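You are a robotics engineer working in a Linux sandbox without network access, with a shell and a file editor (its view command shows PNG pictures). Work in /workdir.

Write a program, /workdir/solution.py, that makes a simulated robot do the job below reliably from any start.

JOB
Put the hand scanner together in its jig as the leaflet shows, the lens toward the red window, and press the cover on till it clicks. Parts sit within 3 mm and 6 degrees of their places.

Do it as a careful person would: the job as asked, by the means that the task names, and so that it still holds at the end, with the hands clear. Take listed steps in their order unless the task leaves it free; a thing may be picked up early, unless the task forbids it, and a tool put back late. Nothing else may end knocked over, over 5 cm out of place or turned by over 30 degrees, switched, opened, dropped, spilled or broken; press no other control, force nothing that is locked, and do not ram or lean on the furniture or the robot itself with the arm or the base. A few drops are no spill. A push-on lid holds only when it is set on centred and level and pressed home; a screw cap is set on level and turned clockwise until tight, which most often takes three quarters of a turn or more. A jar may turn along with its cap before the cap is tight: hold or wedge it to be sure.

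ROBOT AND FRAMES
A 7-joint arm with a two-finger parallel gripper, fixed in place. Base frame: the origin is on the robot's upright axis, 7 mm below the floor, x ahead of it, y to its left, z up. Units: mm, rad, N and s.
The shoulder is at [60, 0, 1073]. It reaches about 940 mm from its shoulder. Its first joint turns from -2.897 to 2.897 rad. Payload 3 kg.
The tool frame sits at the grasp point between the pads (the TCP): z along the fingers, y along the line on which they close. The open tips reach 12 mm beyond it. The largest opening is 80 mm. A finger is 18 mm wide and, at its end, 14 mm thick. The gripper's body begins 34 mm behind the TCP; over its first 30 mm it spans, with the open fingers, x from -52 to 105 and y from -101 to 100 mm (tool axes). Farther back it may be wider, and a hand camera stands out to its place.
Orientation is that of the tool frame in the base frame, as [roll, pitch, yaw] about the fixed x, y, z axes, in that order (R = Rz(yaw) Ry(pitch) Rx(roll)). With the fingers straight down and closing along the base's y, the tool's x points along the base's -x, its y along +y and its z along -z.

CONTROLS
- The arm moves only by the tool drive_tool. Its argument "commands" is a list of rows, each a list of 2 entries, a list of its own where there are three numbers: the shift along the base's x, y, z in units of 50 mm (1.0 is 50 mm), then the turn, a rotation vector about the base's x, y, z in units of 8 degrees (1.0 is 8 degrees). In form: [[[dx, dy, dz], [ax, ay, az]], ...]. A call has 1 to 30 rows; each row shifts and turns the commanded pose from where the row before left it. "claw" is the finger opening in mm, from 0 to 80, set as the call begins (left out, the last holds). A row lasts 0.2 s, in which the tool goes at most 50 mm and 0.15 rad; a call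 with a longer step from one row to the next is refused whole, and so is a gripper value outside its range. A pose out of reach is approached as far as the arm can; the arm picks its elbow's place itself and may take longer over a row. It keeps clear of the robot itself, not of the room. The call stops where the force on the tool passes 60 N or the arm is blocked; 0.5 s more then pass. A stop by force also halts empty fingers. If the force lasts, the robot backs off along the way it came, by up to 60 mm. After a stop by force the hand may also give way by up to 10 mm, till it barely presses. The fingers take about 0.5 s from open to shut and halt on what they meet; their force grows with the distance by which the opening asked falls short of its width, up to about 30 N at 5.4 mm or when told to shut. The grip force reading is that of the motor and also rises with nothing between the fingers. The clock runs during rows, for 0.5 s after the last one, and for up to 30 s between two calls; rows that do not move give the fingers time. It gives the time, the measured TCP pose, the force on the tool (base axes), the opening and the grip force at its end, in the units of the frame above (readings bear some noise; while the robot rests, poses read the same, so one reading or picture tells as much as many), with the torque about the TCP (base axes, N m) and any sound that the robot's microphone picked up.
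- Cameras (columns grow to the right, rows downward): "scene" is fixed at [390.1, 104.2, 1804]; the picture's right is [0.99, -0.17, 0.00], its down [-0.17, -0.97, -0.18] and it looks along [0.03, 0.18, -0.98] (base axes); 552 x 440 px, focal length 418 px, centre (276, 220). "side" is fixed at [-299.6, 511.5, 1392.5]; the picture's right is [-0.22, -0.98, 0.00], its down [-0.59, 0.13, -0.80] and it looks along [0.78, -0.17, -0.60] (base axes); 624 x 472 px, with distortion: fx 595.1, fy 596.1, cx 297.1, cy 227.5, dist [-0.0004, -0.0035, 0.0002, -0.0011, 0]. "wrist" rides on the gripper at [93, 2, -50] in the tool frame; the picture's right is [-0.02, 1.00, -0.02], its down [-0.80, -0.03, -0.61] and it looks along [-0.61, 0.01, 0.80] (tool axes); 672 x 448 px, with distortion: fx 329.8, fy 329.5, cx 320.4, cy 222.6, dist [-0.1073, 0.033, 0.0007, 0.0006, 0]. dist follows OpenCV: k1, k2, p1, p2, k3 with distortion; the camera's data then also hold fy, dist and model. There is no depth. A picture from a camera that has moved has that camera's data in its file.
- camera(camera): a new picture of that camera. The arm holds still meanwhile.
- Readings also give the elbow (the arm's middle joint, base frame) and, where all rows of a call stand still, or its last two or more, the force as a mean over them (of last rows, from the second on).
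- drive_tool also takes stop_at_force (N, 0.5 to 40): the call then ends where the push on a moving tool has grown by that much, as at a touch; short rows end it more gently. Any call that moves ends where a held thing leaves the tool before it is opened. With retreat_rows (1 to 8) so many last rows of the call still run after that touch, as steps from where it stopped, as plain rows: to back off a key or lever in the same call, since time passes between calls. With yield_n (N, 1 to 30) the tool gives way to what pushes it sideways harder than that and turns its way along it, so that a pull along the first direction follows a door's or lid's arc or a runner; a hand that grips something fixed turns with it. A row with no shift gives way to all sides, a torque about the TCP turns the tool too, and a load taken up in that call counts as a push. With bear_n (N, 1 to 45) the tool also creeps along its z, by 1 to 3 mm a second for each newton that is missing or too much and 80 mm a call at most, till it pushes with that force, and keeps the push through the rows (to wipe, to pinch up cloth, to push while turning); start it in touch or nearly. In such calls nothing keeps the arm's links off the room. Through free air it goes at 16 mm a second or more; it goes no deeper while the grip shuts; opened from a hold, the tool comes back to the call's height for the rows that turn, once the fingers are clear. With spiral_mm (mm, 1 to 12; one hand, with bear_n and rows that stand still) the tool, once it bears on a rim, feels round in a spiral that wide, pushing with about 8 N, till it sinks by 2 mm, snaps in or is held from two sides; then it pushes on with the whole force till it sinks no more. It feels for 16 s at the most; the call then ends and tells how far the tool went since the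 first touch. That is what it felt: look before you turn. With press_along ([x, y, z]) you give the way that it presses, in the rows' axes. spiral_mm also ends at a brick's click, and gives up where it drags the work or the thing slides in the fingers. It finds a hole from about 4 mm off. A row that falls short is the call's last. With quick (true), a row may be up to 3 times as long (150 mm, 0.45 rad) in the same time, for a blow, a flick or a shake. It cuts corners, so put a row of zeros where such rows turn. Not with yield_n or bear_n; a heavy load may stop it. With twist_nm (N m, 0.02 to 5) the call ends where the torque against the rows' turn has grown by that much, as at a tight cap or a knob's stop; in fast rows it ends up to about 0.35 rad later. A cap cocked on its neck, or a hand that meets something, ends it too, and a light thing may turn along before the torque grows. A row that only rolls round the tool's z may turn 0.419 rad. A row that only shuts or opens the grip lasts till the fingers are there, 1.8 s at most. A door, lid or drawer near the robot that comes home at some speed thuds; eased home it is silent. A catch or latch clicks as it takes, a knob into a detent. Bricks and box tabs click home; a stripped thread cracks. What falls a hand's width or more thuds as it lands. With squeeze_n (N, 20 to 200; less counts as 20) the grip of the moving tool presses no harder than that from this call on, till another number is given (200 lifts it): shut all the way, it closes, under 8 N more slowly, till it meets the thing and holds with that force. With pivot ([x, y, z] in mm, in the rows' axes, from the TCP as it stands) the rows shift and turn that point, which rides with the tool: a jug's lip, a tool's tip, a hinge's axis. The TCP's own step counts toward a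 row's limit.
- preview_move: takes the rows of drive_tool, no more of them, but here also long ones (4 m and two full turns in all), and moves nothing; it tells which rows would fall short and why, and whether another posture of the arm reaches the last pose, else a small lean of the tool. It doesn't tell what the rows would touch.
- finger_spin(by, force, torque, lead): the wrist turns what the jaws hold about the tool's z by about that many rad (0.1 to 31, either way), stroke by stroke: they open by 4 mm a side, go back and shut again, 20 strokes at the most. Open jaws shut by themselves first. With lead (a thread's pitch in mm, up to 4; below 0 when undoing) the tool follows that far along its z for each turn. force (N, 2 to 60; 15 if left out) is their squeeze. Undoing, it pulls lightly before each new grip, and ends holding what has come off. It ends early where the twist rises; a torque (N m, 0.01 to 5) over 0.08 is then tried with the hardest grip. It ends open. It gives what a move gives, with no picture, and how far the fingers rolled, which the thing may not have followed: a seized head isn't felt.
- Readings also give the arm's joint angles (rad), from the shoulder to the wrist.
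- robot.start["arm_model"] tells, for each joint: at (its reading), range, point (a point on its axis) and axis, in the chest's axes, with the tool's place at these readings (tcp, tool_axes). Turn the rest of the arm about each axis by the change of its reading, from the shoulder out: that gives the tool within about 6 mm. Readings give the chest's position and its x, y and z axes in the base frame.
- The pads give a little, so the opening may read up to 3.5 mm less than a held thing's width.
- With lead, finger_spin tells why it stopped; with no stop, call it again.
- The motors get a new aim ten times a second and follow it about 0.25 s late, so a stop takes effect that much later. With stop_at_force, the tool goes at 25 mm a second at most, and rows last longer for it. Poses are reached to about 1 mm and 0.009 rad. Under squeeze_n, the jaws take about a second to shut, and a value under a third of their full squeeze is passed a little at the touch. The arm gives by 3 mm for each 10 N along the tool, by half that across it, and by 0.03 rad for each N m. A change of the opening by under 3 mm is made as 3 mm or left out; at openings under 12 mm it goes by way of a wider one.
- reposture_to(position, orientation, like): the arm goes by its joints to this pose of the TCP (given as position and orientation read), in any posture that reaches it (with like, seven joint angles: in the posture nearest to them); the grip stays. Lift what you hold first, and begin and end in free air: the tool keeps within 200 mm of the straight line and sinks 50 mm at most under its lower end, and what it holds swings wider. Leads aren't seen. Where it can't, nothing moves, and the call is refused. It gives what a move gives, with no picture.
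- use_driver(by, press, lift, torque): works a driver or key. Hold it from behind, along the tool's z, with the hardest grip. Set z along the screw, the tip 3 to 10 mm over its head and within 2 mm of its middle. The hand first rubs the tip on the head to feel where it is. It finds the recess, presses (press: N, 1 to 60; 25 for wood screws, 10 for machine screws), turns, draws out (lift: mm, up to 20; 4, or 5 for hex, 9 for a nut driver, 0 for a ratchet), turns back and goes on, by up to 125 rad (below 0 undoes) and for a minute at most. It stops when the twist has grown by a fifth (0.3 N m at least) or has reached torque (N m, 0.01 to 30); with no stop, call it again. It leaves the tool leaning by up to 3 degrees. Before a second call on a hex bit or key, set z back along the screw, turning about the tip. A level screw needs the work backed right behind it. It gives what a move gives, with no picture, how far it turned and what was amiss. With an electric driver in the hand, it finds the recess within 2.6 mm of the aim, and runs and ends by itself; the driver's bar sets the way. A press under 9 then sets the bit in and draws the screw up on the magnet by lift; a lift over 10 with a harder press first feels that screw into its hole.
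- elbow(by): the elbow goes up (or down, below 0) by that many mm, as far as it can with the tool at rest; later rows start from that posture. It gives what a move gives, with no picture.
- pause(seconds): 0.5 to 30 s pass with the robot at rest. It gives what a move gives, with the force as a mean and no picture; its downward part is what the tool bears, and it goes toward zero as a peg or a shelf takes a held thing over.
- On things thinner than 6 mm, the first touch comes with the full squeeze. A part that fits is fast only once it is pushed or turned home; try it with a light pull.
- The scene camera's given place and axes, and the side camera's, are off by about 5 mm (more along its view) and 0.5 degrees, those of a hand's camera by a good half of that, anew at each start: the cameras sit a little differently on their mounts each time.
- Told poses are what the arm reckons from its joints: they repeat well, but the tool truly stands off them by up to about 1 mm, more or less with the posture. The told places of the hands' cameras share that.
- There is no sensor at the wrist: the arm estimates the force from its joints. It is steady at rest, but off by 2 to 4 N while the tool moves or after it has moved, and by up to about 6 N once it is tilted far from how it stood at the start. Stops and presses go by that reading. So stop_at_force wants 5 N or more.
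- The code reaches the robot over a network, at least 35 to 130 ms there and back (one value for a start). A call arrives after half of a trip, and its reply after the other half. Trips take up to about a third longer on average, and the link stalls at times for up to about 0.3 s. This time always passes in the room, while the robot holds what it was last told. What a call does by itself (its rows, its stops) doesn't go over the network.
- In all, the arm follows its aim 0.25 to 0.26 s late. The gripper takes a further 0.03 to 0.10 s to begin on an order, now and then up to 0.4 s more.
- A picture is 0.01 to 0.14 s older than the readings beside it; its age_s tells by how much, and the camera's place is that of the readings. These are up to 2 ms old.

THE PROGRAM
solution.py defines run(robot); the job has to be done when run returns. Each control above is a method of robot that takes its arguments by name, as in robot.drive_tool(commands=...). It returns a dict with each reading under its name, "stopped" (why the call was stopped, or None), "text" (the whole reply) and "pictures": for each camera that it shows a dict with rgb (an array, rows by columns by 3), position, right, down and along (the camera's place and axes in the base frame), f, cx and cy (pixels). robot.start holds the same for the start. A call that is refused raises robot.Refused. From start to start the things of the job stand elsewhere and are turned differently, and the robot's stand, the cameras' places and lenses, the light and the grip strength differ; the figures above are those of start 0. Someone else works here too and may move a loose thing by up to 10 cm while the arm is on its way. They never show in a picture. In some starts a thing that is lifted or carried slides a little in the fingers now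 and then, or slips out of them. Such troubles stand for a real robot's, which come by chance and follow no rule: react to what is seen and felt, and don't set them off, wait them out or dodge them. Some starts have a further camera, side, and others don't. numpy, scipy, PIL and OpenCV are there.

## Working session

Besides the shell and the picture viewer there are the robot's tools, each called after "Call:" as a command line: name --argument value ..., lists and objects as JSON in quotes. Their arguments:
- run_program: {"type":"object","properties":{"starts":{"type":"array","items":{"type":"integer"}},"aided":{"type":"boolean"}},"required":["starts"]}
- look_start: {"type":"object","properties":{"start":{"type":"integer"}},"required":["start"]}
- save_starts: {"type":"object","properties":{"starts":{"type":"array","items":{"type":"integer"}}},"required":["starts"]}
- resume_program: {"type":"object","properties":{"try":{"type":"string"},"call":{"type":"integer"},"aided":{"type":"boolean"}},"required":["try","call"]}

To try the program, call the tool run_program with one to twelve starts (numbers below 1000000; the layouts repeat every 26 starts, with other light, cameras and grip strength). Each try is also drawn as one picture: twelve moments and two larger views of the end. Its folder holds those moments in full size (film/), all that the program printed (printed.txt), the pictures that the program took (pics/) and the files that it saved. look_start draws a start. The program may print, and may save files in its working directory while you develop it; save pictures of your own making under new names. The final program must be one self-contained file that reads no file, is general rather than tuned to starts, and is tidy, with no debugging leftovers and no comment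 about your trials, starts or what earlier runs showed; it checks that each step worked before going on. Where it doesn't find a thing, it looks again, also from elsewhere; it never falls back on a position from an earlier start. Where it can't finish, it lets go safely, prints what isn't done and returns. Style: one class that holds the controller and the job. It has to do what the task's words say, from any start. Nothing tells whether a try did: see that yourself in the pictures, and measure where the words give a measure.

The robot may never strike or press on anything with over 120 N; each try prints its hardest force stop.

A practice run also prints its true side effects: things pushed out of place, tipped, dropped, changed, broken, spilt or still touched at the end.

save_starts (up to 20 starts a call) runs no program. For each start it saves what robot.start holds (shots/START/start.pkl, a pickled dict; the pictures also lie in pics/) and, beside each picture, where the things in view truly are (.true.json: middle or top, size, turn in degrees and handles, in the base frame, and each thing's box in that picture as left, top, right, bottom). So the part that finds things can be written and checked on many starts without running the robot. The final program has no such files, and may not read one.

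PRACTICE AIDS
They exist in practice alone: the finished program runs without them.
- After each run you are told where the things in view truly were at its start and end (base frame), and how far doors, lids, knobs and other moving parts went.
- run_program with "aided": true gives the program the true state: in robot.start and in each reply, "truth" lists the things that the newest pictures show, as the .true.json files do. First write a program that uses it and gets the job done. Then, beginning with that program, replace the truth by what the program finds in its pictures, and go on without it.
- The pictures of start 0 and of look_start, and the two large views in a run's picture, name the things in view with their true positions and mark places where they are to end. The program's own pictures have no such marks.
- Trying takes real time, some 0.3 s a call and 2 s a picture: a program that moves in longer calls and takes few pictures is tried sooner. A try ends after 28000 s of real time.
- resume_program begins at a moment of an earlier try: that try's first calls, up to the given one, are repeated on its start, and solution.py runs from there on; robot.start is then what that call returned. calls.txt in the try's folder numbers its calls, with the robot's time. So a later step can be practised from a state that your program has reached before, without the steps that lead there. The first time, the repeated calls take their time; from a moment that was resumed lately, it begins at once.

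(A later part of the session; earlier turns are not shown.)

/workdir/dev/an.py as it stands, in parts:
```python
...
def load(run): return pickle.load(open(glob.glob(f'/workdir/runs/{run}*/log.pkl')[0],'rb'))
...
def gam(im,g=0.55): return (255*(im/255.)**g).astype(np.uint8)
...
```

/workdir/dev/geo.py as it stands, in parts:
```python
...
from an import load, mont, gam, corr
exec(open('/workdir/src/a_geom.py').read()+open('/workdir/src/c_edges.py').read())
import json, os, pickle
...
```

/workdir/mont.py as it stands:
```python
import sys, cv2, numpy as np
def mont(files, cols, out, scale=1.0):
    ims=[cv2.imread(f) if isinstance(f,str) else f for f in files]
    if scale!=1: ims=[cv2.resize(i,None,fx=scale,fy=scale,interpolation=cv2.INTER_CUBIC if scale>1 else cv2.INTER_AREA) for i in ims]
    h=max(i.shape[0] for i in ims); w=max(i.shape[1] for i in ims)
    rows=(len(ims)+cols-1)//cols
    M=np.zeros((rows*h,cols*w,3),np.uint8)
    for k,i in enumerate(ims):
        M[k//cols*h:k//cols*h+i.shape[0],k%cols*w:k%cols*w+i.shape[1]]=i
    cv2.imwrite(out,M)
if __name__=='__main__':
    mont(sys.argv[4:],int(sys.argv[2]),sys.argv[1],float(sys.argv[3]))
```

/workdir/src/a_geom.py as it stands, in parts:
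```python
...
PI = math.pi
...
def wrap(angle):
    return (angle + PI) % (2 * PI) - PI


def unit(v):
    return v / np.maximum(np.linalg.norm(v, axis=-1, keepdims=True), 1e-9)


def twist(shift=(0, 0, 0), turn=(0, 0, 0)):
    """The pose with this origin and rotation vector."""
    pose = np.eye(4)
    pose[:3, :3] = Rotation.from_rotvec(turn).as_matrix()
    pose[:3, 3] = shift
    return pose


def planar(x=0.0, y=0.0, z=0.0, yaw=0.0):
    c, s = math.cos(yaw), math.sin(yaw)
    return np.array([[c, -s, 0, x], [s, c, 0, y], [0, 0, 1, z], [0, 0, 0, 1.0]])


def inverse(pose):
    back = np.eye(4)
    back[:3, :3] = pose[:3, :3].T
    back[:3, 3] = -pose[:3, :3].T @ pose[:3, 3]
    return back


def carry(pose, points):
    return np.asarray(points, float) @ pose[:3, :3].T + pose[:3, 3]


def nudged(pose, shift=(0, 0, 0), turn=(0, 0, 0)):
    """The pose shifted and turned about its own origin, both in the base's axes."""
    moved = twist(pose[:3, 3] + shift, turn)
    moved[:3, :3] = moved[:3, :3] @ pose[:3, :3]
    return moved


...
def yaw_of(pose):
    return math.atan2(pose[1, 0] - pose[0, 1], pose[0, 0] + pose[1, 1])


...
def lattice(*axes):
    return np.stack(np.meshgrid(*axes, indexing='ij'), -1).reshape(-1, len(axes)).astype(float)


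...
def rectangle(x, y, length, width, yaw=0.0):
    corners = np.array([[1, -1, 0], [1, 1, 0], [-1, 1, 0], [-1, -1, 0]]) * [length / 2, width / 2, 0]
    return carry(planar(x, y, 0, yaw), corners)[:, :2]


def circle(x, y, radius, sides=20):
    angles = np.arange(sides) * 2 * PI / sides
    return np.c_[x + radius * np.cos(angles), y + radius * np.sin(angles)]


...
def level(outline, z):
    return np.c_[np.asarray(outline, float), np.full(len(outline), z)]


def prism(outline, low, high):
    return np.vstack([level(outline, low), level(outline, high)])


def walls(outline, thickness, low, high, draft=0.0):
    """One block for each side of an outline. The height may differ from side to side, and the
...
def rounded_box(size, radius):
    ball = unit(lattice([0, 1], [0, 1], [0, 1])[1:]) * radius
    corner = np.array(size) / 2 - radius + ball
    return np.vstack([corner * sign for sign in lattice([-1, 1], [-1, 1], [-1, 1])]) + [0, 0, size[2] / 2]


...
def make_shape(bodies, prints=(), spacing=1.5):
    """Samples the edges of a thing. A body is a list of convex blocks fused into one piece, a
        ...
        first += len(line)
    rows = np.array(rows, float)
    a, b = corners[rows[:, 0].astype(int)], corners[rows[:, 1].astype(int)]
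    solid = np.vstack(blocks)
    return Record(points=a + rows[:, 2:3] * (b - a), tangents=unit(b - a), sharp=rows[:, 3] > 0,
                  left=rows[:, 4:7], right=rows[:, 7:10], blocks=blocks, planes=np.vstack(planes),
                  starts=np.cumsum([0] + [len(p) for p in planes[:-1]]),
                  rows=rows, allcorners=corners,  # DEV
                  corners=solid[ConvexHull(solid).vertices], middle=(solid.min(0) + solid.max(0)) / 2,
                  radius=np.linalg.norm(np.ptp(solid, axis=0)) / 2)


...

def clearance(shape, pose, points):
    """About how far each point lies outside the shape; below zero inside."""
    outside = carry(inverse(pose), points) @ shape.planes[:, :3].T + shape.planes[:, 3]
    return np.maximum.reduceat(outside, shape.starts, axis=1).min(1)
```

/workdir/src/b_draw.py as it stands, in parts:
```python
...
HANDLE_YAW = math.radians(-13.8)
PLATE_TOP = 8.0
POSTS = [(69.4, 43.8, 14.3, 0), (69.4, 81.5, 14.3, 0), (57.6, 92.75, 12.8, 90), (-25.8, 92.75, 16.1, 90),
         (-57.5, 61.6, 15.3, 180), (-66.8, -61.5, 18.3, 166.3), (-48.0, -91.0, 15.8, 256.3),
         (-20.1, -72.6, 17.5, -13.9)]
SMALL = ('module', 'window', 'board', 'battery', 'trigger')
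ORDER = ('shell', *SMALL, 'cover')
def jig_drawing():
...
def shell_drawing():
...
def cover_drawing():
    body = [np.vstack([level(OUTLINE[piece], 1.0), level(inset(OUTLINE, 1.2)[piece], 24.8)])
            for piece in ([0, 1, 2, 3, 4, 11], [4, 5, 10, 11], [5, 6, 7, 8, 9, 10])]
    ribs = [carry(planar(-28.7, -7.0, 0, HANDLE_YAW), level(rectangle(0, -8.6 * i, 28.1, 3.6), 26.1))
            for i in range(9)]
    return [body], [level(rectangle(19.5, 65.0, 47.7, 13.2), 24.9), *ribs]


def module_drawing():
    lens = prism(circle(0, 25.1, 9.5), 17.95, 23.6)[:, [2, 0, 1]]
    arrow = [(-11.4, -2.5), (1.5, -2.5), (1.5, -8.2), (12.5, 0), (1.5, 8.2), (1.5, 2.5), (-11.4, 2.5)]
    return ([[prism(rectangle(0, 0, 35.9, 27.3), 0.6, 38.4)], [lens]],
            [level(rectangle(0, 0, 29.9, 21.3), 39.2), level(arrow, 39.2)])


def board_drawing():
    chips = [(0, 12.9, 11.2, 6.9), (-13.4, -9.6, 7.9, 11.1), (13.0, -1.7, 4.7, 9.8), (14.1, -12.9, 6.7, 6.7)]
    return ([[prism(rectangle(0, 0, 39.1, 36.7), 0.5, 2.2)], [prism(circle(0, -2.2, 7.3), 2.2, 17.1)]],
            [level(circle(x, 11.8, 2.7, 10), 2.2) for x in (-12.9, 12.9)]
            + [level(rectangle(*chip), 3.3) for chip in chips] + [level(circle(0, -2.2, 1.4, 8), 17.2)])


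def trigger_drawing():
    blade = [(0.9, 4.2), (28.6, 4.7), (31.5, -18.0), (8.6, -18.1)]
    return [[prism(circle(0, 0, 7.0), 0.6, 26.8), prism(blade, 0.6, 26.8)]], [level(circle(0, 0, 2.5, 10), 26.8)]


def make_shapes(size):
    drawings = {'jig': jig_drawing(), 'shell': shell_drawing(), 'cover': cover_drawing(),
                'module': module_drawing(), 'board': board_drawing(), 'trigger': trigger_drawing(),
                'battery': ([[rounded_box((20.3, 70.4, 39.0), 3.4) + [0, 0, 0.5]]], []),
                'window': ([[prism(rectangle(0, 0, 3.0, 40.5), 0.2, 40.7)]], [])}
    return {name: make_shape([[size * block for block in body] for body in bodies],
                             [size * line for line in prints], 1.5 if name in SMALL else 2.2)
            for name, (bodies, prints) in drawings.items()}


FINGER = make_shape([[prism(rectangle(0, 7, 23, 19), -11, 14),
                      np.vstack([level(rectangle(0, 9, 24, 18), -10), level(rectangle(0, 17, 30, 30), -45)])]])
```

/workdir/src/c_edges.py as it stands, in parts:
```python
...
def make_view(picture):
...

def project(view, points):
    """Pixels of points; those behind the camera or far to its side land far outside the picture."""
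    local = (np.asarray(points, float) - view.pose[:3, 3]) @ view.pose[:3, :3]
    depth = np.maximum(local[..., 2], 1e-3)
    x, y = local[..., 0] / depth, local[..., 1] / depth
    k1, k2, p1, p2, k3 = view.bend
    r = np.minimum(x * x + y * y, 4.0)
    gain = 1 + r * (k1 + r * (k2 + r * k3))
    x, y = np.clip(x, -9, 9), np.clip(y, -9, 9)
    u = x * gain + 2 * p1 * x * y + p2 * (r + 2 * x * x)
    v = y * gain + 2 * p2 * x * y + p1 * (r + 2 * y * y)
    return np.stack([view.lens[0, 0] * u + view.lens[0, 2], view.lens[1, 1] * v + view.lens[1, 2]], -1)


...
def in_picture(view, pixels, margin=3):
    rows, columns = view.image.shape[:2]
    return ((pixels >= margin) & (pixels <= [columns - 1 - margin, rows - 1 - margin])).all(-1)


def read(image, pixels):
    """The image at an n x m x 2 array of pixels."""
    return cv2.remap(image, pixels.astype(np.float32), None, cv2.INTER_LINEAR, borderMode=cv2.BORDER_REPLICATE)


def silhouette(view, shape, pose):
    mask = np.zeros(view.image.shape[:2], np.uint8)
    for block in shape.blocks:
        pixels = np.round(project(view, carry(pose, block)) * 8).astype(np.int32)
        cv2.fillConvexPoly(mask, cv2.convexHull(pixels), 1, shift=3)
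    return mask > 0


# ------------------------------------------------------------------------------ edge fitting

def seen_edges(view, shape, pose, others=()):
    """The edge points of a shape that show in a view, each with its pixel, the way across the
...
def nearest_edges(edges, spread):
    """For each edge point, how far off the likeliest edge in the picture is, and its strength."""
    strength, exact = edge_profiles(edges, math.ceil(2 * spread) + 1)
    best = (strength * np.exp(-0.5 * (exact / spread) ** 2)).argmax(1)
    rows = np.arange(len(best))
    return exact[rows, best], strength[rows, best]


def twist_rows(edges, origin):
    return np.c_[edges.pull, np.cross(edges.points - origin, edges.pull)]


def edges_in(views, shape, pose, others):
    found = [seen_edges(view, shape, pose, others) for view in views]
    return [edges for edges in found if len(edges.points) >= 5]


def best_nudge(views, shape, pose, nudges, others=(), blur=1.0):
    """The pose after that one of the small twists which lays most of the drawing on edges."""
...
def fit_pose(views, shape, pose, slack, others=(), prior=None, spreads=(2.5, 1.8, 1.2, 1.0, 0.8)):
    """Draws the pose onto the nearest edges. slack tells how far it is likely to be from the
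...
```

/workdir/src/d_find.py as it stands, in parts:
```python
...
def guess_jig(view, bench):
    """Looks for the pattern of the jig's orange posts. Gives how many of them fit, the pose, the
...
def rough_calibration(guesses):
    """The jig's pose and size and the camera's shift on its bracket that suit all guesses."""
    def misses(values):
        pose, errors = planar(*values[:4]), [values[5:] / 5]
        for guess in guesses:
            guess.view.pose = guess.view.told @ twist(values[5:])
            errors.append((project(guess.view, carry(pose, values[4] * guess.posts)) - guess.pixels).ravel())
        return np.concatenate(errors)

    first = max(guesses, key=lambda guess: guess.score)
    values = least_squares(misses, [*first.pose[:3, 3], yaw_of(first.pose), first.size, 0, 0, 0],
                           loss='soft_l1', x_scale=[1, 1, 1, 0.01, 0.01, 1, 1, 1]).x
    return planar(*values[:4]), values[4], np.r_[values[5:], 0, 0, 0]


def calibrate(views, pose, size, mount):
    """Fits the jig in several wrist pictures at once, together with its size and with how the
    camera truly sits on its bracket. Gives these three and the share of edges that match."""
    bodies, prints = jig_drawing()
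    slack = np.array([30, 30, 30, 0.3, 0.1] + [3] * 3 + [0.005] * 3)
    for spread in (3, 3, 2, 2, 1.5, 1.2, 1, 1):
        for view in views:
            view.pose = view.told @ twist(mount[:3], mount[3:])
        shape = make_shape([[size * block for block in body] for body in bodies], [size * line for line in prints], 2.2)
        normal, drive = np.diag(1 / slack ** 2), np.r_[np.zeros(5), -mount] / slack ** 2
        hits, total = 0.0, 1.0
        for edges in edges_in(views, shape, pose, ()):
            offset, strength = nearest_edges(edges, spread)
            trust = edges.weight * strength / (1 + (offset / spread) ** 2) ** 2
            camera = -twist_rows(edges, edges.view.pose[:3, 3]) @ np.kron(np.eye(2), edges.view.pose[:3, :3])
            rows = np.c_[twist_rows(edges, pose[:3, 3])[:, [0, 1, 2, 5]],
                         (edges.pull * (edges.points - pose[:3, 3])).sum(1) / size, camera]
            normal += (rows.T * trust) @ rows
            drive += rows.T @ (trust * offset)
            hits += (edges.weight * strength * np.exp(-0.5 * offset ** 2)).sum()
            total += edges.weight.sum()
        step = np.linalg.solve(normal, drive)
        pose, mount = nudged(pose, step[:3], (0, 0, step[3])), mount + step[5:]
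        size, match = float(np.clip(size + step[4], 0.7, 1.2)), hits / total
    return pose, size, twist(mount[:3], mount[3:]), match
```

```bash
cd /workdir && python3 - <<'E'
s=open('src/d_find.py').read()
i=s.index('def calibrate(')
s=s[:i]+'''def calibrate(views, pose, size, errors):
    """Fits the jig in several wrist pictures at once, together with its size and the robot's
    errors (see camera_pose). Gives these three and the share of edges that match."""
    bodies, prints = jig_drawing()
    slack = np.array([30, 30, 30, 0.3, 0.1] + [1.3] * 3 + [0.002] * 3 + [0.001] * 7)
    for spread in (4, 4, 3, 3, 2, 2, 1.5, 1.2, 1, 1):
        for view in views:
            view.pose = camera_pose(view, errors)
        shape = make_shape([[size * block for block in body] for body in bodies], [size * line for line in prints], 2.2)
        normal, drive = np.diag(1 / slack ** 2), np.r_[np.zeros(5), -errors] / slack ** 2
        hits, total = 0.0, 1.0
        for edges in edges_in(views, shape, pose, ()):
            offset, strength = nearest_edges(edges, spread)
            trust = edges.weight * strength / (1 + (offset / spread) ** 2) ** 2
            camera = twist_rows(edges, edges.view.pose[:3, 3]) @ np.kron(np.eye(2), edges.view.pose[:3, :3])
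            joints = np.array([twist_rows(edges, point)[:, 3:] @ axis for point, axis in edges.view.axes]).T
            rows = np.c_[twist_rows(edges, pose[:3, 3])[:, [0, 1, 2, 5]],
                         (edges.pull * (edges.points - pose[:3, 3])).sum(1) / size, -camera, -joints]
            normal += (rows.T * trust) @ rows
            drive += rows.T @ (trust * offset)
            hits += (edges.weight * strength * np.exp(-0.5 * offset ** 2)).sum()
            total += edges.weight.sum()
        step = np.linalg.solve(normal, drive)
        pose, errors = nudged(pose, step[:3], (0, 0, step[3])), errors + step[5:]
        size = float(np.clip(size + step[4], 0.7, 1.2))
    return pose, size, errors, hits / total
'''
s=s.replace("np.r_[values[5:], 0, 0, 0]","np.r_[values[5:], np.zeros(10)]")
open('src/d_find.py','w').write(s)
s=open('src/c_edges.py').read()
s=s.replace('''def project(view''','''def joint_axes(model, chest, angles):
    """A point and the direction of each of the arm's axes."""
    motion, axes = chest, []
    for point, axis, at, angle in zip(np.array(model['point']), unit(np.array(model['axis'])), model['at'], angles):
        axes.append((carry(motion, point), motion[:3, :3] @ axis))
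        motion = motion @ twist(point, axis * (angle - at)) @ twist(-point)
    return axes


def arm_error(axes, errors):
    """Takes a told pose of the hand to the true one."""
    error = np.eye(4)
    for (point, axis), offset in zip(axes, errors[6:]):
        error = error @ twist(point, axis * offset) @ twist(-point)
    return error


def camera_pose(view, errors):
    """The wrist camera's true pose. The errors are its shift and turn on its bracket, and what
    each of the seven joints reads too little."""
    return arm_error(view.axes, errors) @ view.told @ twist(errors[:3], errors[3:6])


def project(view''',1)
open('src/c_edges.py','w').write(s)
E
cd dev && cat > t2.py <<'E'
import pickle,json,time,sys,glob
from an import load,mont,gam
exec(''.join(open(f).read() for f in sorted(glob.glob('/workdir/src/[a-e]_*.py'))))
def views008(s):
    L=pickle.load(open(f'/workdir/runs/008_start{s}/log.pkl','rb')); st=pickle.load(open(f'/workdir/shots/{s}/start.pkl','rb')); V=[]
    for d in L:
        v=make_view(d); T=np.eye(4); T[:3,:3]=d['R']; T[:3,3]=d['p']; v.toldtool=T; v.tag=d['tag']; v.grip=d['grip']
        v.axes=joint_axes(st['arm_model'],twist(st['chest position']),d['q']); V.append(v)
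    setcal(V,np.zeros(13)); return V,L[-1]['truth']
def setcal(V,E):
    for v in V:
        v.pose=camera_pose(v,E); v.tool=arm_error(v.axes,E)@v.toldtool
        v.screens=[(FINGER,v.tool@planar(yaw=a)@planar(y=v.grip/2)) for a in (0,PI)]
def draw(v,items,z=3,g=.6,pad=10,others=()):
    im=gam(np.clip(v.image,0,255)[:,:,::-1],g); E=[seen_edges(v,s,T,[o for o in others if o[0] is not s]) for s,T in items]; px=np.vstack([e.pixels for e in E])
    if not len(px): return im[:50,:50]
    lo=np.maximum(px.min(0)-pad,0).astype(int); hi=(px.max(0)+pad).astype(int)
    im=im[lo[1]:hi[1],lo[0]:hi[0]]
    if z>20: z=z/max(im.shape[:2])
    im=cv2.resize(im,None,fx=z,fy=z,interpolation=cv2.INTER_CUBIC)
    for q in (px-lo+.5)*z-.5: cv2.circle(im,tuple(np.round(q*8).astype(int).tolist()),6,(0,0,255),-1,cv2.LINE_AA,3)
    return im
def truth_pose(t,shape):
    T=planar(*t['centre'],math.radians(t['yaw']))@twist(-shape.middle); T[2,3]=t['foot_top_z'][0]; return T
if __name__=='__main__':
  out={}; ims=[]
  for s in range(12):
    V,tr=views008(s)
    G=[guess_jig(v,740) for v in V[2:9]]; G=[g for g in G if g.score>3.8]
    T,k,E,m=calibrate(V[:9],*rough_calibration(G)); out[s]=(T,k,E); setcal(V,E)
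    lf=carry(inverse(T),tr['leaflet']['centre']); ly=tr['leaflet']['yaw']-math.degrees(yaw_of(T))
    sw=carry(inverse(T),tr['light switch rocker']['centre']) if 'light switch rocker' in tr else np.zeros(3)
    print(s,f'm={m:.2f} k={k:.3f}/{tr["shell"]["size"][1]/185:.3f} z={T[2,3]:.1f}/{tr["cover"]["foot_top_z"][0]}',E[:3].round(1),np.degrees(E[6:]).round(2),'leaf',lf[0].round(),(lf[1]-tr['leaflet']['size'][1]/2).round(),round(ly,1),'sw',sw.round())
    xs,ys=np.arange(220,440,.5),np.arange(30,-130,-.5); G=carry(T,np.stack([*np.meshgrid(xs,ys),np.full((len(ys),len(xs)),4.2*k)],-1))
    ims.append(gam(read(V[1].image,project(V[1],G))[:,:,::-1],.9))
  pickle.dump(out,open('cal008.pkl','wb')); mont(ims,4,'../v/a.png')
E
python3 t2.py
```

```text
0 m=0.80 k=0.863/0.865 z=746.0/747.0 [2.1 2.5 1. ] [ 0.   -0.03 -0.    0.14 -0.01 -0.03 -0.02] leaf -37.0 105.0 0.2 sw [249. 244. 454.]
1 m=0.72 k=1.002/1.000 z=731.8/733.0 [0.7 1.8 3.3] [ 0.    0.11  0.14  0.08 -0.08 -0.1  -0.04] leaf -12.0 126.0 -0.0 sw [252. 244. 454.]
2 m=0.81 k=0.924/0.924 z=736.9/737.0 [0.9 2.3 1.4] [-0.   -0.03  0.04  0.05  0.05 -0.   -0.02] leaf -1.0 113.0 -0.0 sw [249. 243. 453.]
3 m=0.77 k=0.927/0.930 z=740.8/740.0 [ 0.4 -0.6 -8.8] [ 0.   -0.12 -0.01  0.04  0.01  0.08 -0.01] leaf 15.0 111.0 -0.9 sw [249. 243. 452.]
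4 m=0.79 k=0.867/0.870 z=747.7/747.0 [ 0.4  1.6 -1.8] [-0.   -0.05 -0.08  0.07  0.04 -0.01  0.  ] leaf 16.0 109.0 1.3 sw [247. 244. 452.]
5 m=0.76 k=0.955/0.957 z=746.0/746.0 [-0.1 -2.1 -1.2] [ 0.   -0.02 -0.01  0.06 -0.07  0.06 -0.02] leaf -2.0 119.0 0.0 sw [249. 243. 452.]
6 m=0.75 k=0.897/0.897 z=740.3/740.0 [0.6 0.3 6.4] [-0.    0.02 -0.04  0.08  0.01  0.07 -0.01] leaf 61.0 127.0 1.2 sw [249. 243. 453.]
7 m=0.81 k=0.910/0.914 z=744.4/745.0 [-1.7  0.1 -1. ] [-0.   -0.04 -0.07  0.07  0.05 -0.03 -0.09] leaf -23.0 127.0 -0.1 sw [248. 243. 453.]
8 m=0.78 k=0.878/0.881 z=746.5/745.0 [ 3.8 -0.5  3.3] [ 0.    0.01  0.11 -0.03 -0.02  0.16 -0.04] leaf -7.0 113.0 -1.4 sw [249. 243. 451.]
9 m=0.79 k=0.928/0.930 z=734.7/736.0 [ 1.3  1.5 -0.9] [ 0.    0.13  0.19 -0.13  0.28  0.23 -0.01] leaf -10.0 112.0 0.7 sw [251. 243. 454.]
10 m=0.79 k=0.988/0.989 z=741.2/742.0 [-2.9 -0.1 -2. ] [ 0.    0.    0.02  0.1   0.01 -0.09  0.03] leaf 10.0 114.0 -1.7 sw [248. 244. 454.]
11 m=0.77 k=0.965/0.968 z=737.0/737.0 [ 0.3  1.5 -4.8] [-0.    0.07 -0.    0.05  0.06 -0.02  0.02] leaf -1.0 114.0 0.1 sw [250. 244. 453.]
```

View /workdir/v/a.png

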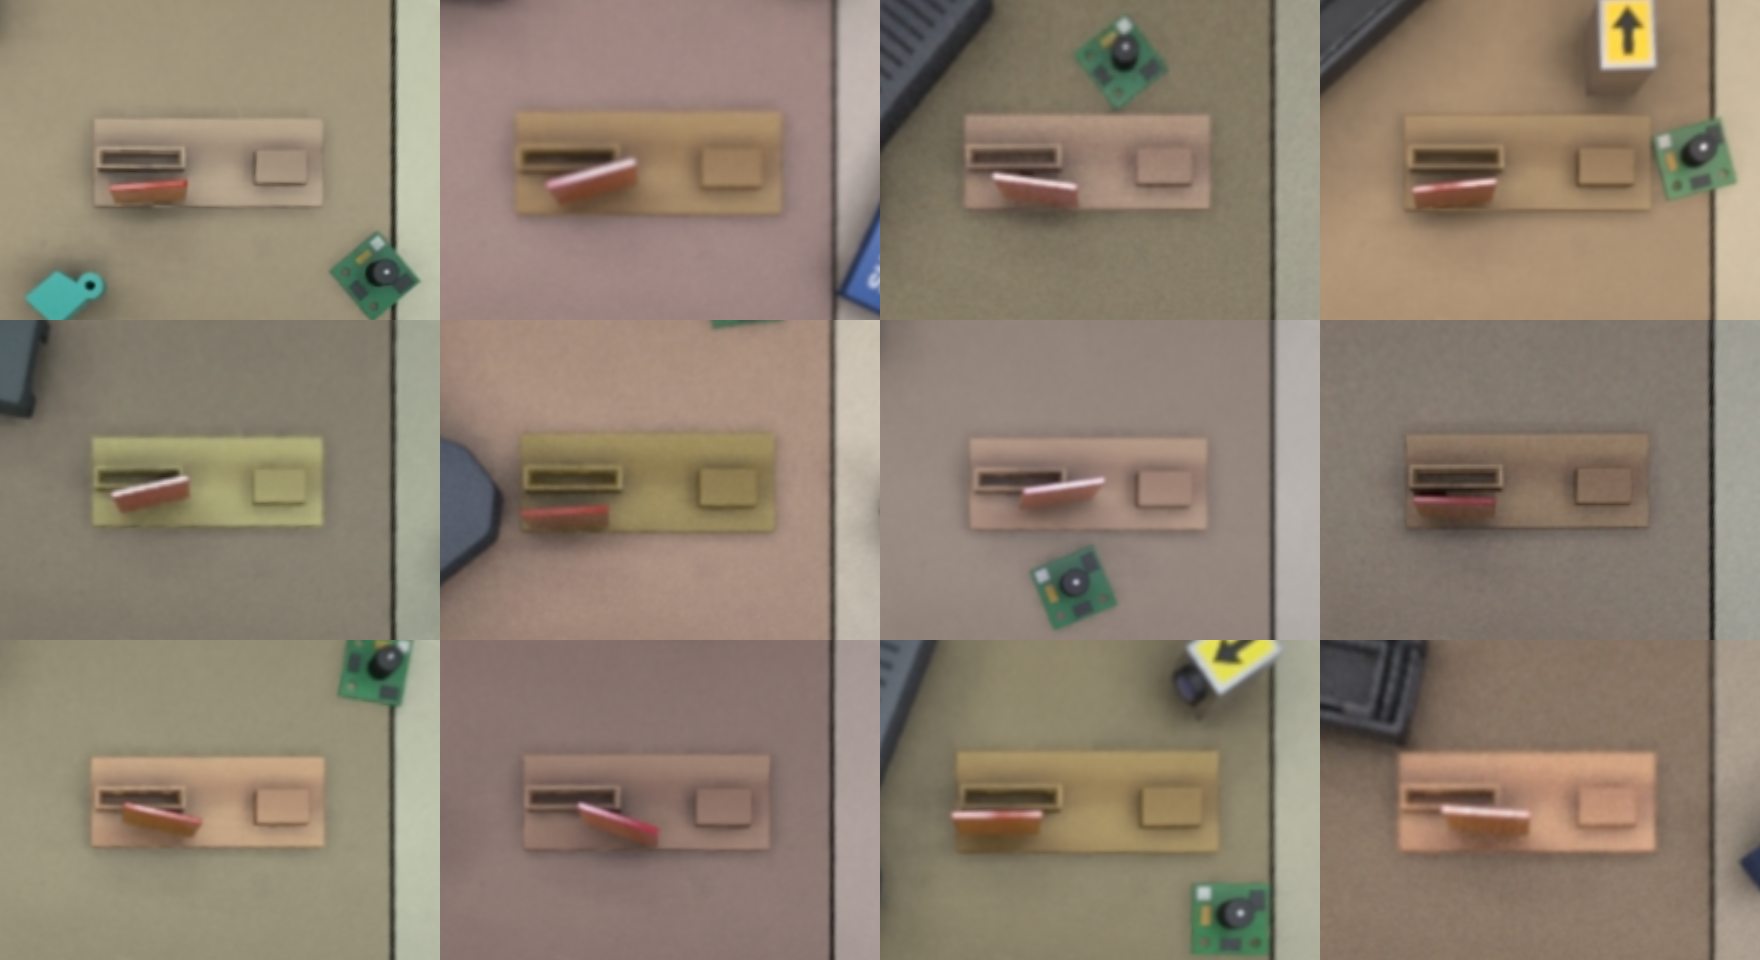

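```bash
cd /workdir/dev && cat > t3.py <<'E'
from t2 import *
C=pickle.load(open('cal008.pkl','rb')); ims=[]; P={}
for s in range(12):
    V,tr=views008(s); T,k,E=C[s]; setcal(V,E); S=make_shapes(k); o=[]
    for n in ORDER:
        v=[v for v in V if v.tag==n][0]; T0=truth_pose(tr[n],S[n]); T0[2,3]+=T[2,3]-tr['cover']['foot_top_z'][0]
        N=lattice(np.arange(-4,4.1,.5),np.arange(-4,4.1,.5),[0],[0],[0],[-.02,0,.02])
        T1=best_nudge([v],S[n],T0,N); T1,m=fit_pose([v]+V[:3],S[n],T1,[2,2,.5,.003,.003,.1]); P[s,n]=T1
        m=fit_pose([v],S[n],T1,[1e-3]*3+[1e-5]*3,spreads=(.8,))[1]
        o.append(f'{m:.2f} {T1[2,3]-T[2,3]:4.1f} {math.degrees(wrap(yaw_of(T1)-yaw_of(T0))):4.1f}')
        if s in (0,1,4,6,9): ims.append(draw(v,[(S[n],T1)],z=265))
    print(f'{s:2d}',' | '.join(o))
pickle.dump(P,open('poses008.pkl','wb')); mont(ims,7,'../v/a.png')
E
time python3 t3.py
```

```text
 0 0.77  0.5  0.4 | 0.72  0.6  0.3 | 0.89  3.9  0.3 | 0.86  0.7 -0.4 | 0.88  0.4  0.2 | 0.82 -0.3  0.1 | 0.87 -0.5  0.1
 1 0.68  0.1 -0.0 | 0.76  0.4  0.4 | 0.86  5.1  0.3 | 0.73 -1.2  0.7 | 0.87  0.4  0.3 | 0.84  0.4  0.3 | 0.74  0.2  0.2
 2 0.73  0.1  0.3 | 0.66 -0.1  0.4 | 0.87  3.8  0.5 | 0.85 -0.4 -0.6 | 0.85  0.0 -0.7 | 0.79 -0.2  0.6 | 0.85 -0.0 -0.4
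 3 0.79  0.3 -0.1 | 0.67  0.1 -0.5 | 0.87  4.7  0.2 | 0.80  0.4  0.2 | 0.87 -0.3  0.6 | 0.86  0.4  0.4 | 0.81 -0.1  0.4
 4 0.74 -0.1 -0.2 | 0.70 -0.2 -0.5 | 0.87  4.3 -0.4 | 0.84  0.2 -0.2 | 0.87 -0.1 -0.7 | 0.80 -0.2  0.2 | 0.85  0.1 -0.4
 5 0.72  0.4 -0.4 | 0.80  0.4  0.3 | 0.88  4.1  0.3 | 0.77 -0.0  0.2 | 0.89  0.3  0.2 | 0.86  0.4  0.3 | 0.84 -0.4  0.3
 6 0.69  0.7 -0.2 | 0.77  0.1 -0.5 | 0.84  4.3 -0.2 | 0.78  1.1 -0.5 | 0.87  0.2  0.3 | 0.74 -0.2  0.2 | 0.79 -0.2 -0.1
 7 0.78  0.1  0.2 | 0.78  7.4 -0.1 | 0.88  3.4 -0.4 | 0.85 -0.6 -0.2 | 0.81  0.2 -0.0 | 0.79 -0.1  1.8 | 0.84 -0.6 -0.6
 8 0.67 -0.1  0.0 | 0.78  0.5  0.4 | 0.90  3.9 -0.1 | 0.85  0.3  0.6 | 0.83  0.1 -0.2 | 0.76 -0.0  1.8 | 0.82  0.3  0.4
 9 0.68  0.1 -0.2 | 0.73 -0.0  0.5 | 0.86  4.1  0.1 | 0.80  7.9  0.3 | 0.80  0.1  0.1 | 0.82  0.3 -0.1 | 0.80 -0.1  0.4
10 0.72 -0.4  0.0 | 0.72  0.5  0.3 | 0.88  3.4  0.2 | 0.84  0.1 -0.4 | 0.89 -0.2 -0.3 | 0.83  0.3 -0.6 | 0.79  0.0  0.1
11 0.68  0.2 -0.3 | 0.64 -0.4 -0.1 | 0.85  3.7  0.2 | 0.78 -0.5  0.2 | 0.86 -0.3 -0.4 | 0.76 -0.2  0.8 | 0.74 -0.4 -0.1
real	0m7.030s
user	0m11.783s
sys	0m0.204s
```

View /workdir/v/a.png

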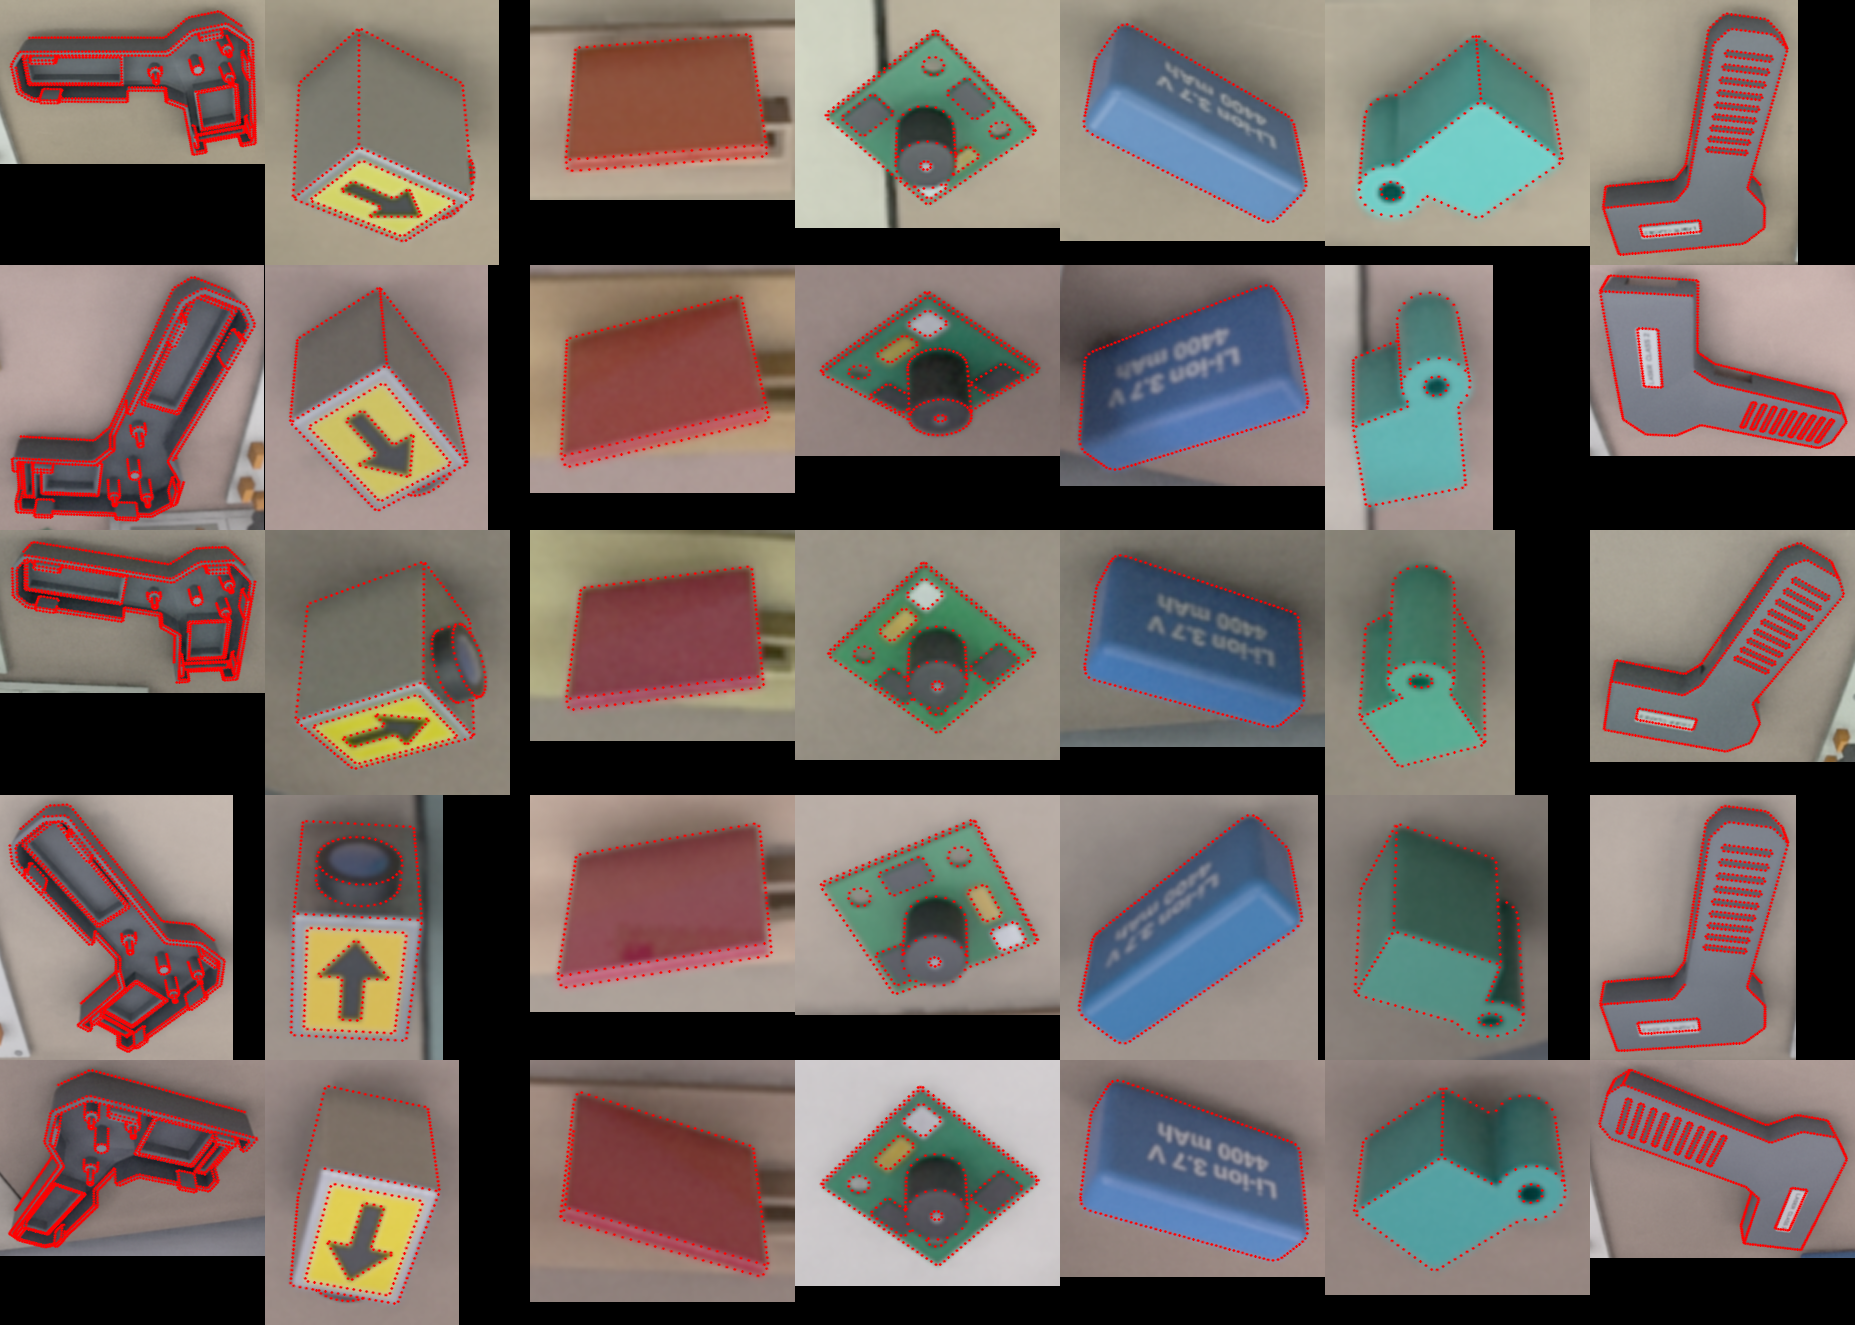

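```bash
cd /workdir/dev && cat > t4.py <<'E'
from t2 import *
C=pickle.load(open('cal008.pkl','rb')); P=pickle.load(open('poses008.pkl','rb'))
def hsv(c):
    h=cv2.cvtColor(np.float32(c).reshape(-1,1,3),cv2.COLOR_RGB2HSV).reshape(-1,3); return h
for s in range(12):
    V,tr=views008(s); T,k,E=C[s]; setcal(V,E); S=make_shapes(k); o=[]
    g=level(lattice(np.arange(-50,50,5),np.arange(-80,80,5)),8*k)
    W=[np.median(read(v.image,project(v,carry(T,g))[None])[0],0) for v in V[:9]]; w=W[2]
    for n in ORDER:
        v=[v for v in V if v.tag==n][0]; m=ndimage.binary_erosion(silhouette(v,S[n],P[s,n]),iterations=2); h=hsv(v.image[m]/w)
        if n=='module': h=h[h[:,1]*h[:,2]>np.percentile(h[:,1]*h[:,2],92)]
        if n=='board': h=h[h[:,1]>np.median(h[:,1])]
        if n=='window': h[:,0]=(h[:,0]+180)%360-180
        h=np.median(h,0); o.append(f'{h[0]:3.0f} {h[1]:.2f} {h[2]:.2f}'.replace('0.','.'))
    for v,c in ((V[2],(0,-125,0)),(V[1],(335,-35,4)),(V[0],(-450,120,0)),(V[1],(440,120,0)),(V[3],(57.6*k,99*k,23.7*k))):
        h=hsv(read(v.image,project(v,carry(T,[c]))[None])[0]/w)[0]; o.append(f'{h[0]:3.0f} {h[1]:.2f} {h[2]:.2f}'.replace('0.','.'))
    print(f'{s:2d}',w.round(),'|'.join(o))
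print(np.round(W))
E
time python3 t4.py
```

```text
 0 [196. 207. 196.] 221 .15 .26| 56 .67 .96| 11 .77 .50|152 .53 .48|218 .56 .56|178 .60 .59|228 .15 .42| 31 .26 .70| 22 .25 .87|158 .25 .65| 44 .12 .83| 21 .61 .88
 1 [181. 178. 181.] 219 .20 .27| 53 .69 .99|  3 .72 .53|155 .65 .32|221 .66 .48|177 .61 .75|222 .16 .50| 14 .21 .82| 34 .42 .87|139 .24 .69| 29 .11 .90| 28 .72 .91
 2 [196. 195. 186.] 219 .15 .24| 47 .81 1.21| -1 .60 .48|149 .54 .45|217 .66 .41|164 .66 .61|225 .17 .47| 39 .21 .72| 17 .25 .82|191 .21 .47| 53 .08 .64| 25 .72 .85
 3 [228. 215. 198.] 221 .17 .31| 48 .77 1.07| 11 .75 .37|136 .53 .47|222 .69 .42|178 .61 .51|220 .17 .41| 32 .26 .79| 35 .31 .68|170 .24 .58| 45 .12 .77| 26 .80 .86
 4 [164. 178. 162.] 221 .21 .27| 53 .84 1.05| -8 .70 .52|143 .63 .49|221 .69 .41|163 .60 .42|219 .18 .47| 18 .18 .75| 42 .34 .99|147 .20 .61| 27 .08 .78| 27 .78 .98
 5 [211. 212. 212.] 223 .18 .25| 46 .69 .99| 12 .74 .39|145 .55 .40|217 .72 .39|165 .60 .48|220 .20 .42| 23 .28 .77| 43 .44 .69|149 .29 .66| 37 .14 .82| 19 .67 .94
 6 [175. 174. 179.] 216 .16 .30| 45 .77 1.10| -2 .63 .53|146 .51 .56|214 .67 .59|157 .55 .31|217 .15 .47| 30 .19 .85| 25 .29 .94|175 .18 .65| 39 .08 .88| 24 .76 1.01
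 7 [192. 200. 195.] 223 .19 .24| 53 .82 1.09|  2 .63 .40|143 .68 .27|212 .76 .79|164 .61 .55|218 .17 .37| 22 .19 .64| 25 .35 .67|156 .22 .55| 37 .10 .71| 30 .75 .83
 8 [179. 186. 177.] 219 .18 .34| 53 .87 .97| 12 .81 .48|146 .65 .50|222 .66 .85|182 .60 .33|226 .16 .55| 39 .22 .81| 23 .36 1.06|179 .19 .63| 54 .09 .88| 29 .70 .86
 9 [186. 179. 181.] 223 .20 .22| 53 .81 1.12| -1 .71 .43|153 .64 .41|218 .61 .47|177 .65 .39|223 .16 .48| 18 .19 .67| 24 .28 .77|153 .20 .49| 30 .09 .73| 25 .79 .95
10 [224. 229. 222.] 224 .17 .25| 57 .72 .85| 15 .79 .37|140 .52 .50|223 .63 .46|174 .57 .28|221 .16 .46| 42 .26 .63| 38 .44 .70|185 .23 .45| 54 .11 .67| 33 .78 .76
11 [226. 212. 203.] 222 .15 .21| 54 .67 1.05| 14 .76 .46|143 .59 .29|224 .64 .52|167 .61 .40|220 .15 .42| 26 .21 .56| 24 .35 .86|172 .20 .46| 42 .09 .63| 21 .67 .99
[[241. 227. 218.]
 [218. 205. 196.]
 [226. 212. 203.]
 [199. 187. 180.]
 [203. 191. 184.]
 [210. 197. 189.]
 [206. 195. 187.]
 [220. 207. 199.]
 [195. 184. 176.]]
real	0m2.780s
user	0m2.833s
sys	0m0.148s
```

```bash
cd /workdir && python3 - <<'E'
s=open('src/b_draw.py').read()
i=s.index('def make_shapes(')
s=s[:i]+'''def tray_drawing():
    return [[prism(rectangle(0, 0, 132, 51), 0.5, 4.2)], walls(rectangle(-38.5, 0, 50, 11.5), 2.2, 4.2, 14.5),
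            [prism(rectangle(40, -4.5, 29, 19), 4.2, 13)]], []


def make_shapes(size):
    drawings = {'jig': jig_drawing(), 'tray': tray_drawing(), 'shell': shell_drawing(), 'cover': cover_drawing(),
                'module': module_drawing(), 'board': board_drawing(), 'trigger': trigger_drawing(),
                'battery': ([[rounded_box((20.3, 70.4, 39.0), 3.4) + [0, 0, 0.5]]], []),
                'window': ([[prism(rectangle(0, 0, 3.0, 40.5), 0.2, 40.7)]], [])}
    shapes = {name: make_shape([[size * block for block in body] for body in bodies],
                               [size * line for line in prints], 1.5 if name in SMALL else 2.2)
              for name, (bodies, prints) in drawings.items()}
    for name, shape in shapes.items():
        shape.name, shape.painted = name, shape.blocks
    shapes['module'].painted = [size * drawings['module'][1][0]]
    shapes['board'].painted = shapes['board'].blocks[:1]
    return shapes


def box(low, high, spacing=40):
    return make_shape([[lattice(*zip(low, high))]], spacing=spacing)


def leaflet_shape(width):
    height = 0.7 * width
    depth = height * math.tan(LEAFLET_LEAN)
    return make_shape([[np.array([(x, y, z) for x in (-width / 2, width / 2)
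                                  for y, z in ((0, 0), (depth, 0), (depth, height))])]], spacing=8)


# The robot's hand in the tool's axes; a finger has its pad at y = 0.
FINGER_VEIL = make_shape([[prism(rectangle(0, 7, 23, 19), -11, 14),
                           np.vstack([level(rectangle(0, 9, 24, 18), -10), level(rectangle(0, 17, 30, 30), -45)])]])
FINGER = make_shape([[prism(rectangle(0, 7, 18, 14), -8, 12.5)],
                     [np.vstack([level(rectangle(0, 9, 20, 15), -8), level(rectangle(0, 15, 22, 27), -36)])]], spacing=2.5)
HAND = make_shape([[np.vstack([level(rectangle(0, 0, 48, 210), -31), prism(rectangle(0, 0, 72, 212), -100, -70)])],
                   [prism(rectangle(72, 0, 84, 40), -85, -38)], [prism(rectangle(-42, 0, 28, 56), -100, -42)],
                   [prism(circle(0, 0, 90, 12), -160, -105)], [prism(circle(0, 0, 58, 12), -300, -160)]], spacing=10)


'''
s=s.replace("PLATE_TOP = 8.0\n","PLATE_TOP = 8.0\nLEAFLET_LEAN = math.radians(25)\n")
open('src/b_draw.py','w').write(s)
s=open('src/c_edges.py').read()
s=s.replace('''def silhouette(view, shape, pose):
    mask = np.zeros(view.image.shape[:2], np.uint8)
    for block in shape.blocks:''','''def silhouette(view, blocks, pose):
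    mask = np.zeros(view.image.shape[:2], np.uint8)
    for block in blocks:''')
s=s.replace('''# ------------------------------------------------------------------------------ edge fitting
''','''def plan_view(view, image, frame, half, step):
    """An image of a view redrawn as a map of the level plane round a frame's origin, at so many
    mm a pixel."""
    eye = carry(inverse(frame), view.pose[:3, 3])
    xs, ys = np.arange(-half[0], half[0], step), np.arange(half[1], -half[1], -step)
    pixels = project(view, carry(frame, np.stack(np.meshgrid(xs, ys, [0]), -1)[:, :, 0]))
    lens = np.array([[eye[2], 0, eye[0] + half[0]], [0, eye[2], half[1] - eye[1]], [0, 0, step]]) / step
    return Record(image=read(image.astype(np.float32), pixels), seen=in_picture(view, pixels), lens=lens,
                  pose=frame @ twist(eye, (PI, 0, 0)), bend=np.zeros(5))


# ------------------------------------------------------------------------------ edge fitting
''')
open('src/c_edges.py','w').write(s)
s=open('src/a_geom.py').read()
s=s.replace('''                  corners=solid[ConvexHull(solid).vertices], middle=(solid.min(0) + solid.max(0)) / 2,
                  radius=''','''                  corners=solid[ConvexHull(solid).vertices], middle=(solid.min(0) + solid.max(0)) / 2,
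                  half=np.ptp(solid, axis=0) / 2, radius=''')
i=s.index('def clearance(')
s=s[:i]+'''def clearance(first, second, enough=15.0):
    """About how far two shapes, each with its pose, are apart; below zero where they overlap."""
    least = enough
    for (shape, pose), (other, place) in ((first, second), (second, first)):
        relative = inverse(pose) @ place
        if (np.abs(carry(relative, other.middle) - shape.middle)
                > shape.half + np.abs(relative[:3, :3]) @ other.half + enough).any():
            return enough
        points = carry(relative, np.vstack([other.points, other.corners]))
        points = points[(np.abs(points - shape.middle) < shape.half + enough).all(1)]
        if len(points):
            outside = points @ shape.planes[:, :3].T + shape.planes[:, 3]
            least = min(least, np.maximum.reduceat(outside, shape.starts, axis=1).min())
    return least


'''
open('src/a_geom.py','w').write(s)
E
sed -i 's/(FINGER,/(FINGER_VEIL,/' dev/t2.py
cat > src/e_parts.py <<'E'


def line_contrast(view, starts, ends):
    """How plainly each of many lines shows as an edge along most of its length."""
    share = np.linspace(0, 1, 30)[None, :, None]
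    pixels = project(view, starts[:, None] + share * (ends - starts)[:, None])
    across = unit(np.gradient(pixels, axis=1))[..., ::-1] * [1, -1]
    logs = np.log(view.image + 15)
    change = np.abs(read(logs, pixels + across) - read(logs, pixels - across)).max(2)
    return np.percentile(change * in_picture(view, pixels), 35, axis=1)


def last_edge(places, contrast):
    """The last of these places that has an edge, else the very last."""
    peaks = (contrast >= ndimage.maximum_filter1d(contrast, 7)) & (contrast > max(0.05, 0.15 * contrast.max()))
    return places[np.flatnonzero(peaks)[-1] if peaks.any() else -1]


def find_surroundings(left, middle, right, jig, size):
    """The bench's edges and the leaflet's foot and sides, in the jig's axes, from three views."""
    def contrast(view, starts, ends):
        return line_contrast(view, carry(jig, starts), carry(jig, ends))

    def lines(view, start, end, axis, places):
        """The contrast of a line at several places along an axis, at its best slant."""
        shifts = lattice(places, np.arange(-6, 6.1, 0.75))
        way = np.eye(3)[axis]
        return contrast(view, start + np.outer(shifts @ [1, 1], way),
                        end + np.outer(shifts @ [1, -1], way)).reshape(len(places), -1).max(1)

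    places = np.arange(-100, -260, -1.0)
    front = places[lines(middle, (-220, 0, 0), (220, 0, 0), 1, places).argmax()]
    ends, backs, sides = [], [], []
    places = np.arange(100 * size, 200)
    foot = places[lines(middle, (-170, 0, 0), (170, 0, 0), 1, places).argmax()]
    for view, way in ((left, -1), (right, 1)):
        places = way * np.arange(300, 560)
        ends.append(places[lines(view, (0, -20, 0), (0, 200, 0), 0, places).argmax()])
        places = np.arange(foot + 60, foot + 200)
        backs.append(places[lines(view, (300 * way, 0, 0), (ends[-1], 0, 0), 1, places).argmax()])
        places = way * np.arange(90, 330)
        rise = np.array([0, math.tan(LEAFLET_LEAN), 1])
        sides.append(last_edge(places, lines(view, (0, foot, 0) + 5 * rise, (0, foot, 0) + 70 * rise, 0, places)))
    return Record(front=front, back=min(backs), ends=ends, foot=foot, sides=sides)
E
cd dev && cat > t4.py <<'E'
from t2 import *
C=pickle.load(open('cal008.pkl','rb')); ims=[]
for s in range(12):
    V,tr=views008(s); T,k,E=C[s]; setcal(V,E)
    r=find_surroundings(V[0],V[2],V[1],T,k)
    lf=carry(inverse(T),tr['leaflet']['centre']); w,d,_=tr['leaflet']['size']
    print(s,r.front,round(r.back),np.round(r.ends),round(r.foot-lf[1]+d/2,1),(np.array(r.sides)-lf[0]-[-w/2,w/2]).round(1),round(tr['leaflet']['yaw']-math.degrees(yaw_of(T)),1))
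    if s in (0,1,6,10): ims+=[np.uint8(np.clip(V[i].image[:,:,::-1],0,255))[150:] for i in (1,2,0)]
mont(ims,3,'../v/a.png',.9)
E
python3 t4.py
```

```text
0 -141.0 242 [-419  419] 1.2 [-5.3 15.7] 0.2
1 -141.0 243 [-418  420] 0.4 [-48.2  12.8] -0.0
2 -141.0 242 [-418  419] 1.9 [-6.1  9.9] -0.0
3 -141.0 243 [-419  419] 2.1 [-79.1   4.9] -0.9
4 -141.0 243 [-419  419] 2.1 [-114.4   11.6] 1.3
5 -141.0 243 [-419  419] 1.4 [-10.2  12.8] 0.0
6 -101.0 242 [-418  419] -9.7 [0.9 2.9] 1.2
7 -140.0 242 [-418  418] 2.5 [-7.9 14.1] -0.1
8 -141.0 242 [-418  418] 2.2 [-12.1   5.9] -1.4
9 -141.0 242 [-419  418] 1.2 [-7.7 69.3] 0.7
10 -140.0 243 [-419  419] 2.8 [-9.2  6.8] -1.7
11 -141.0 242 [-418  418] 1.5 [-62.8  88.2] 0.1
```

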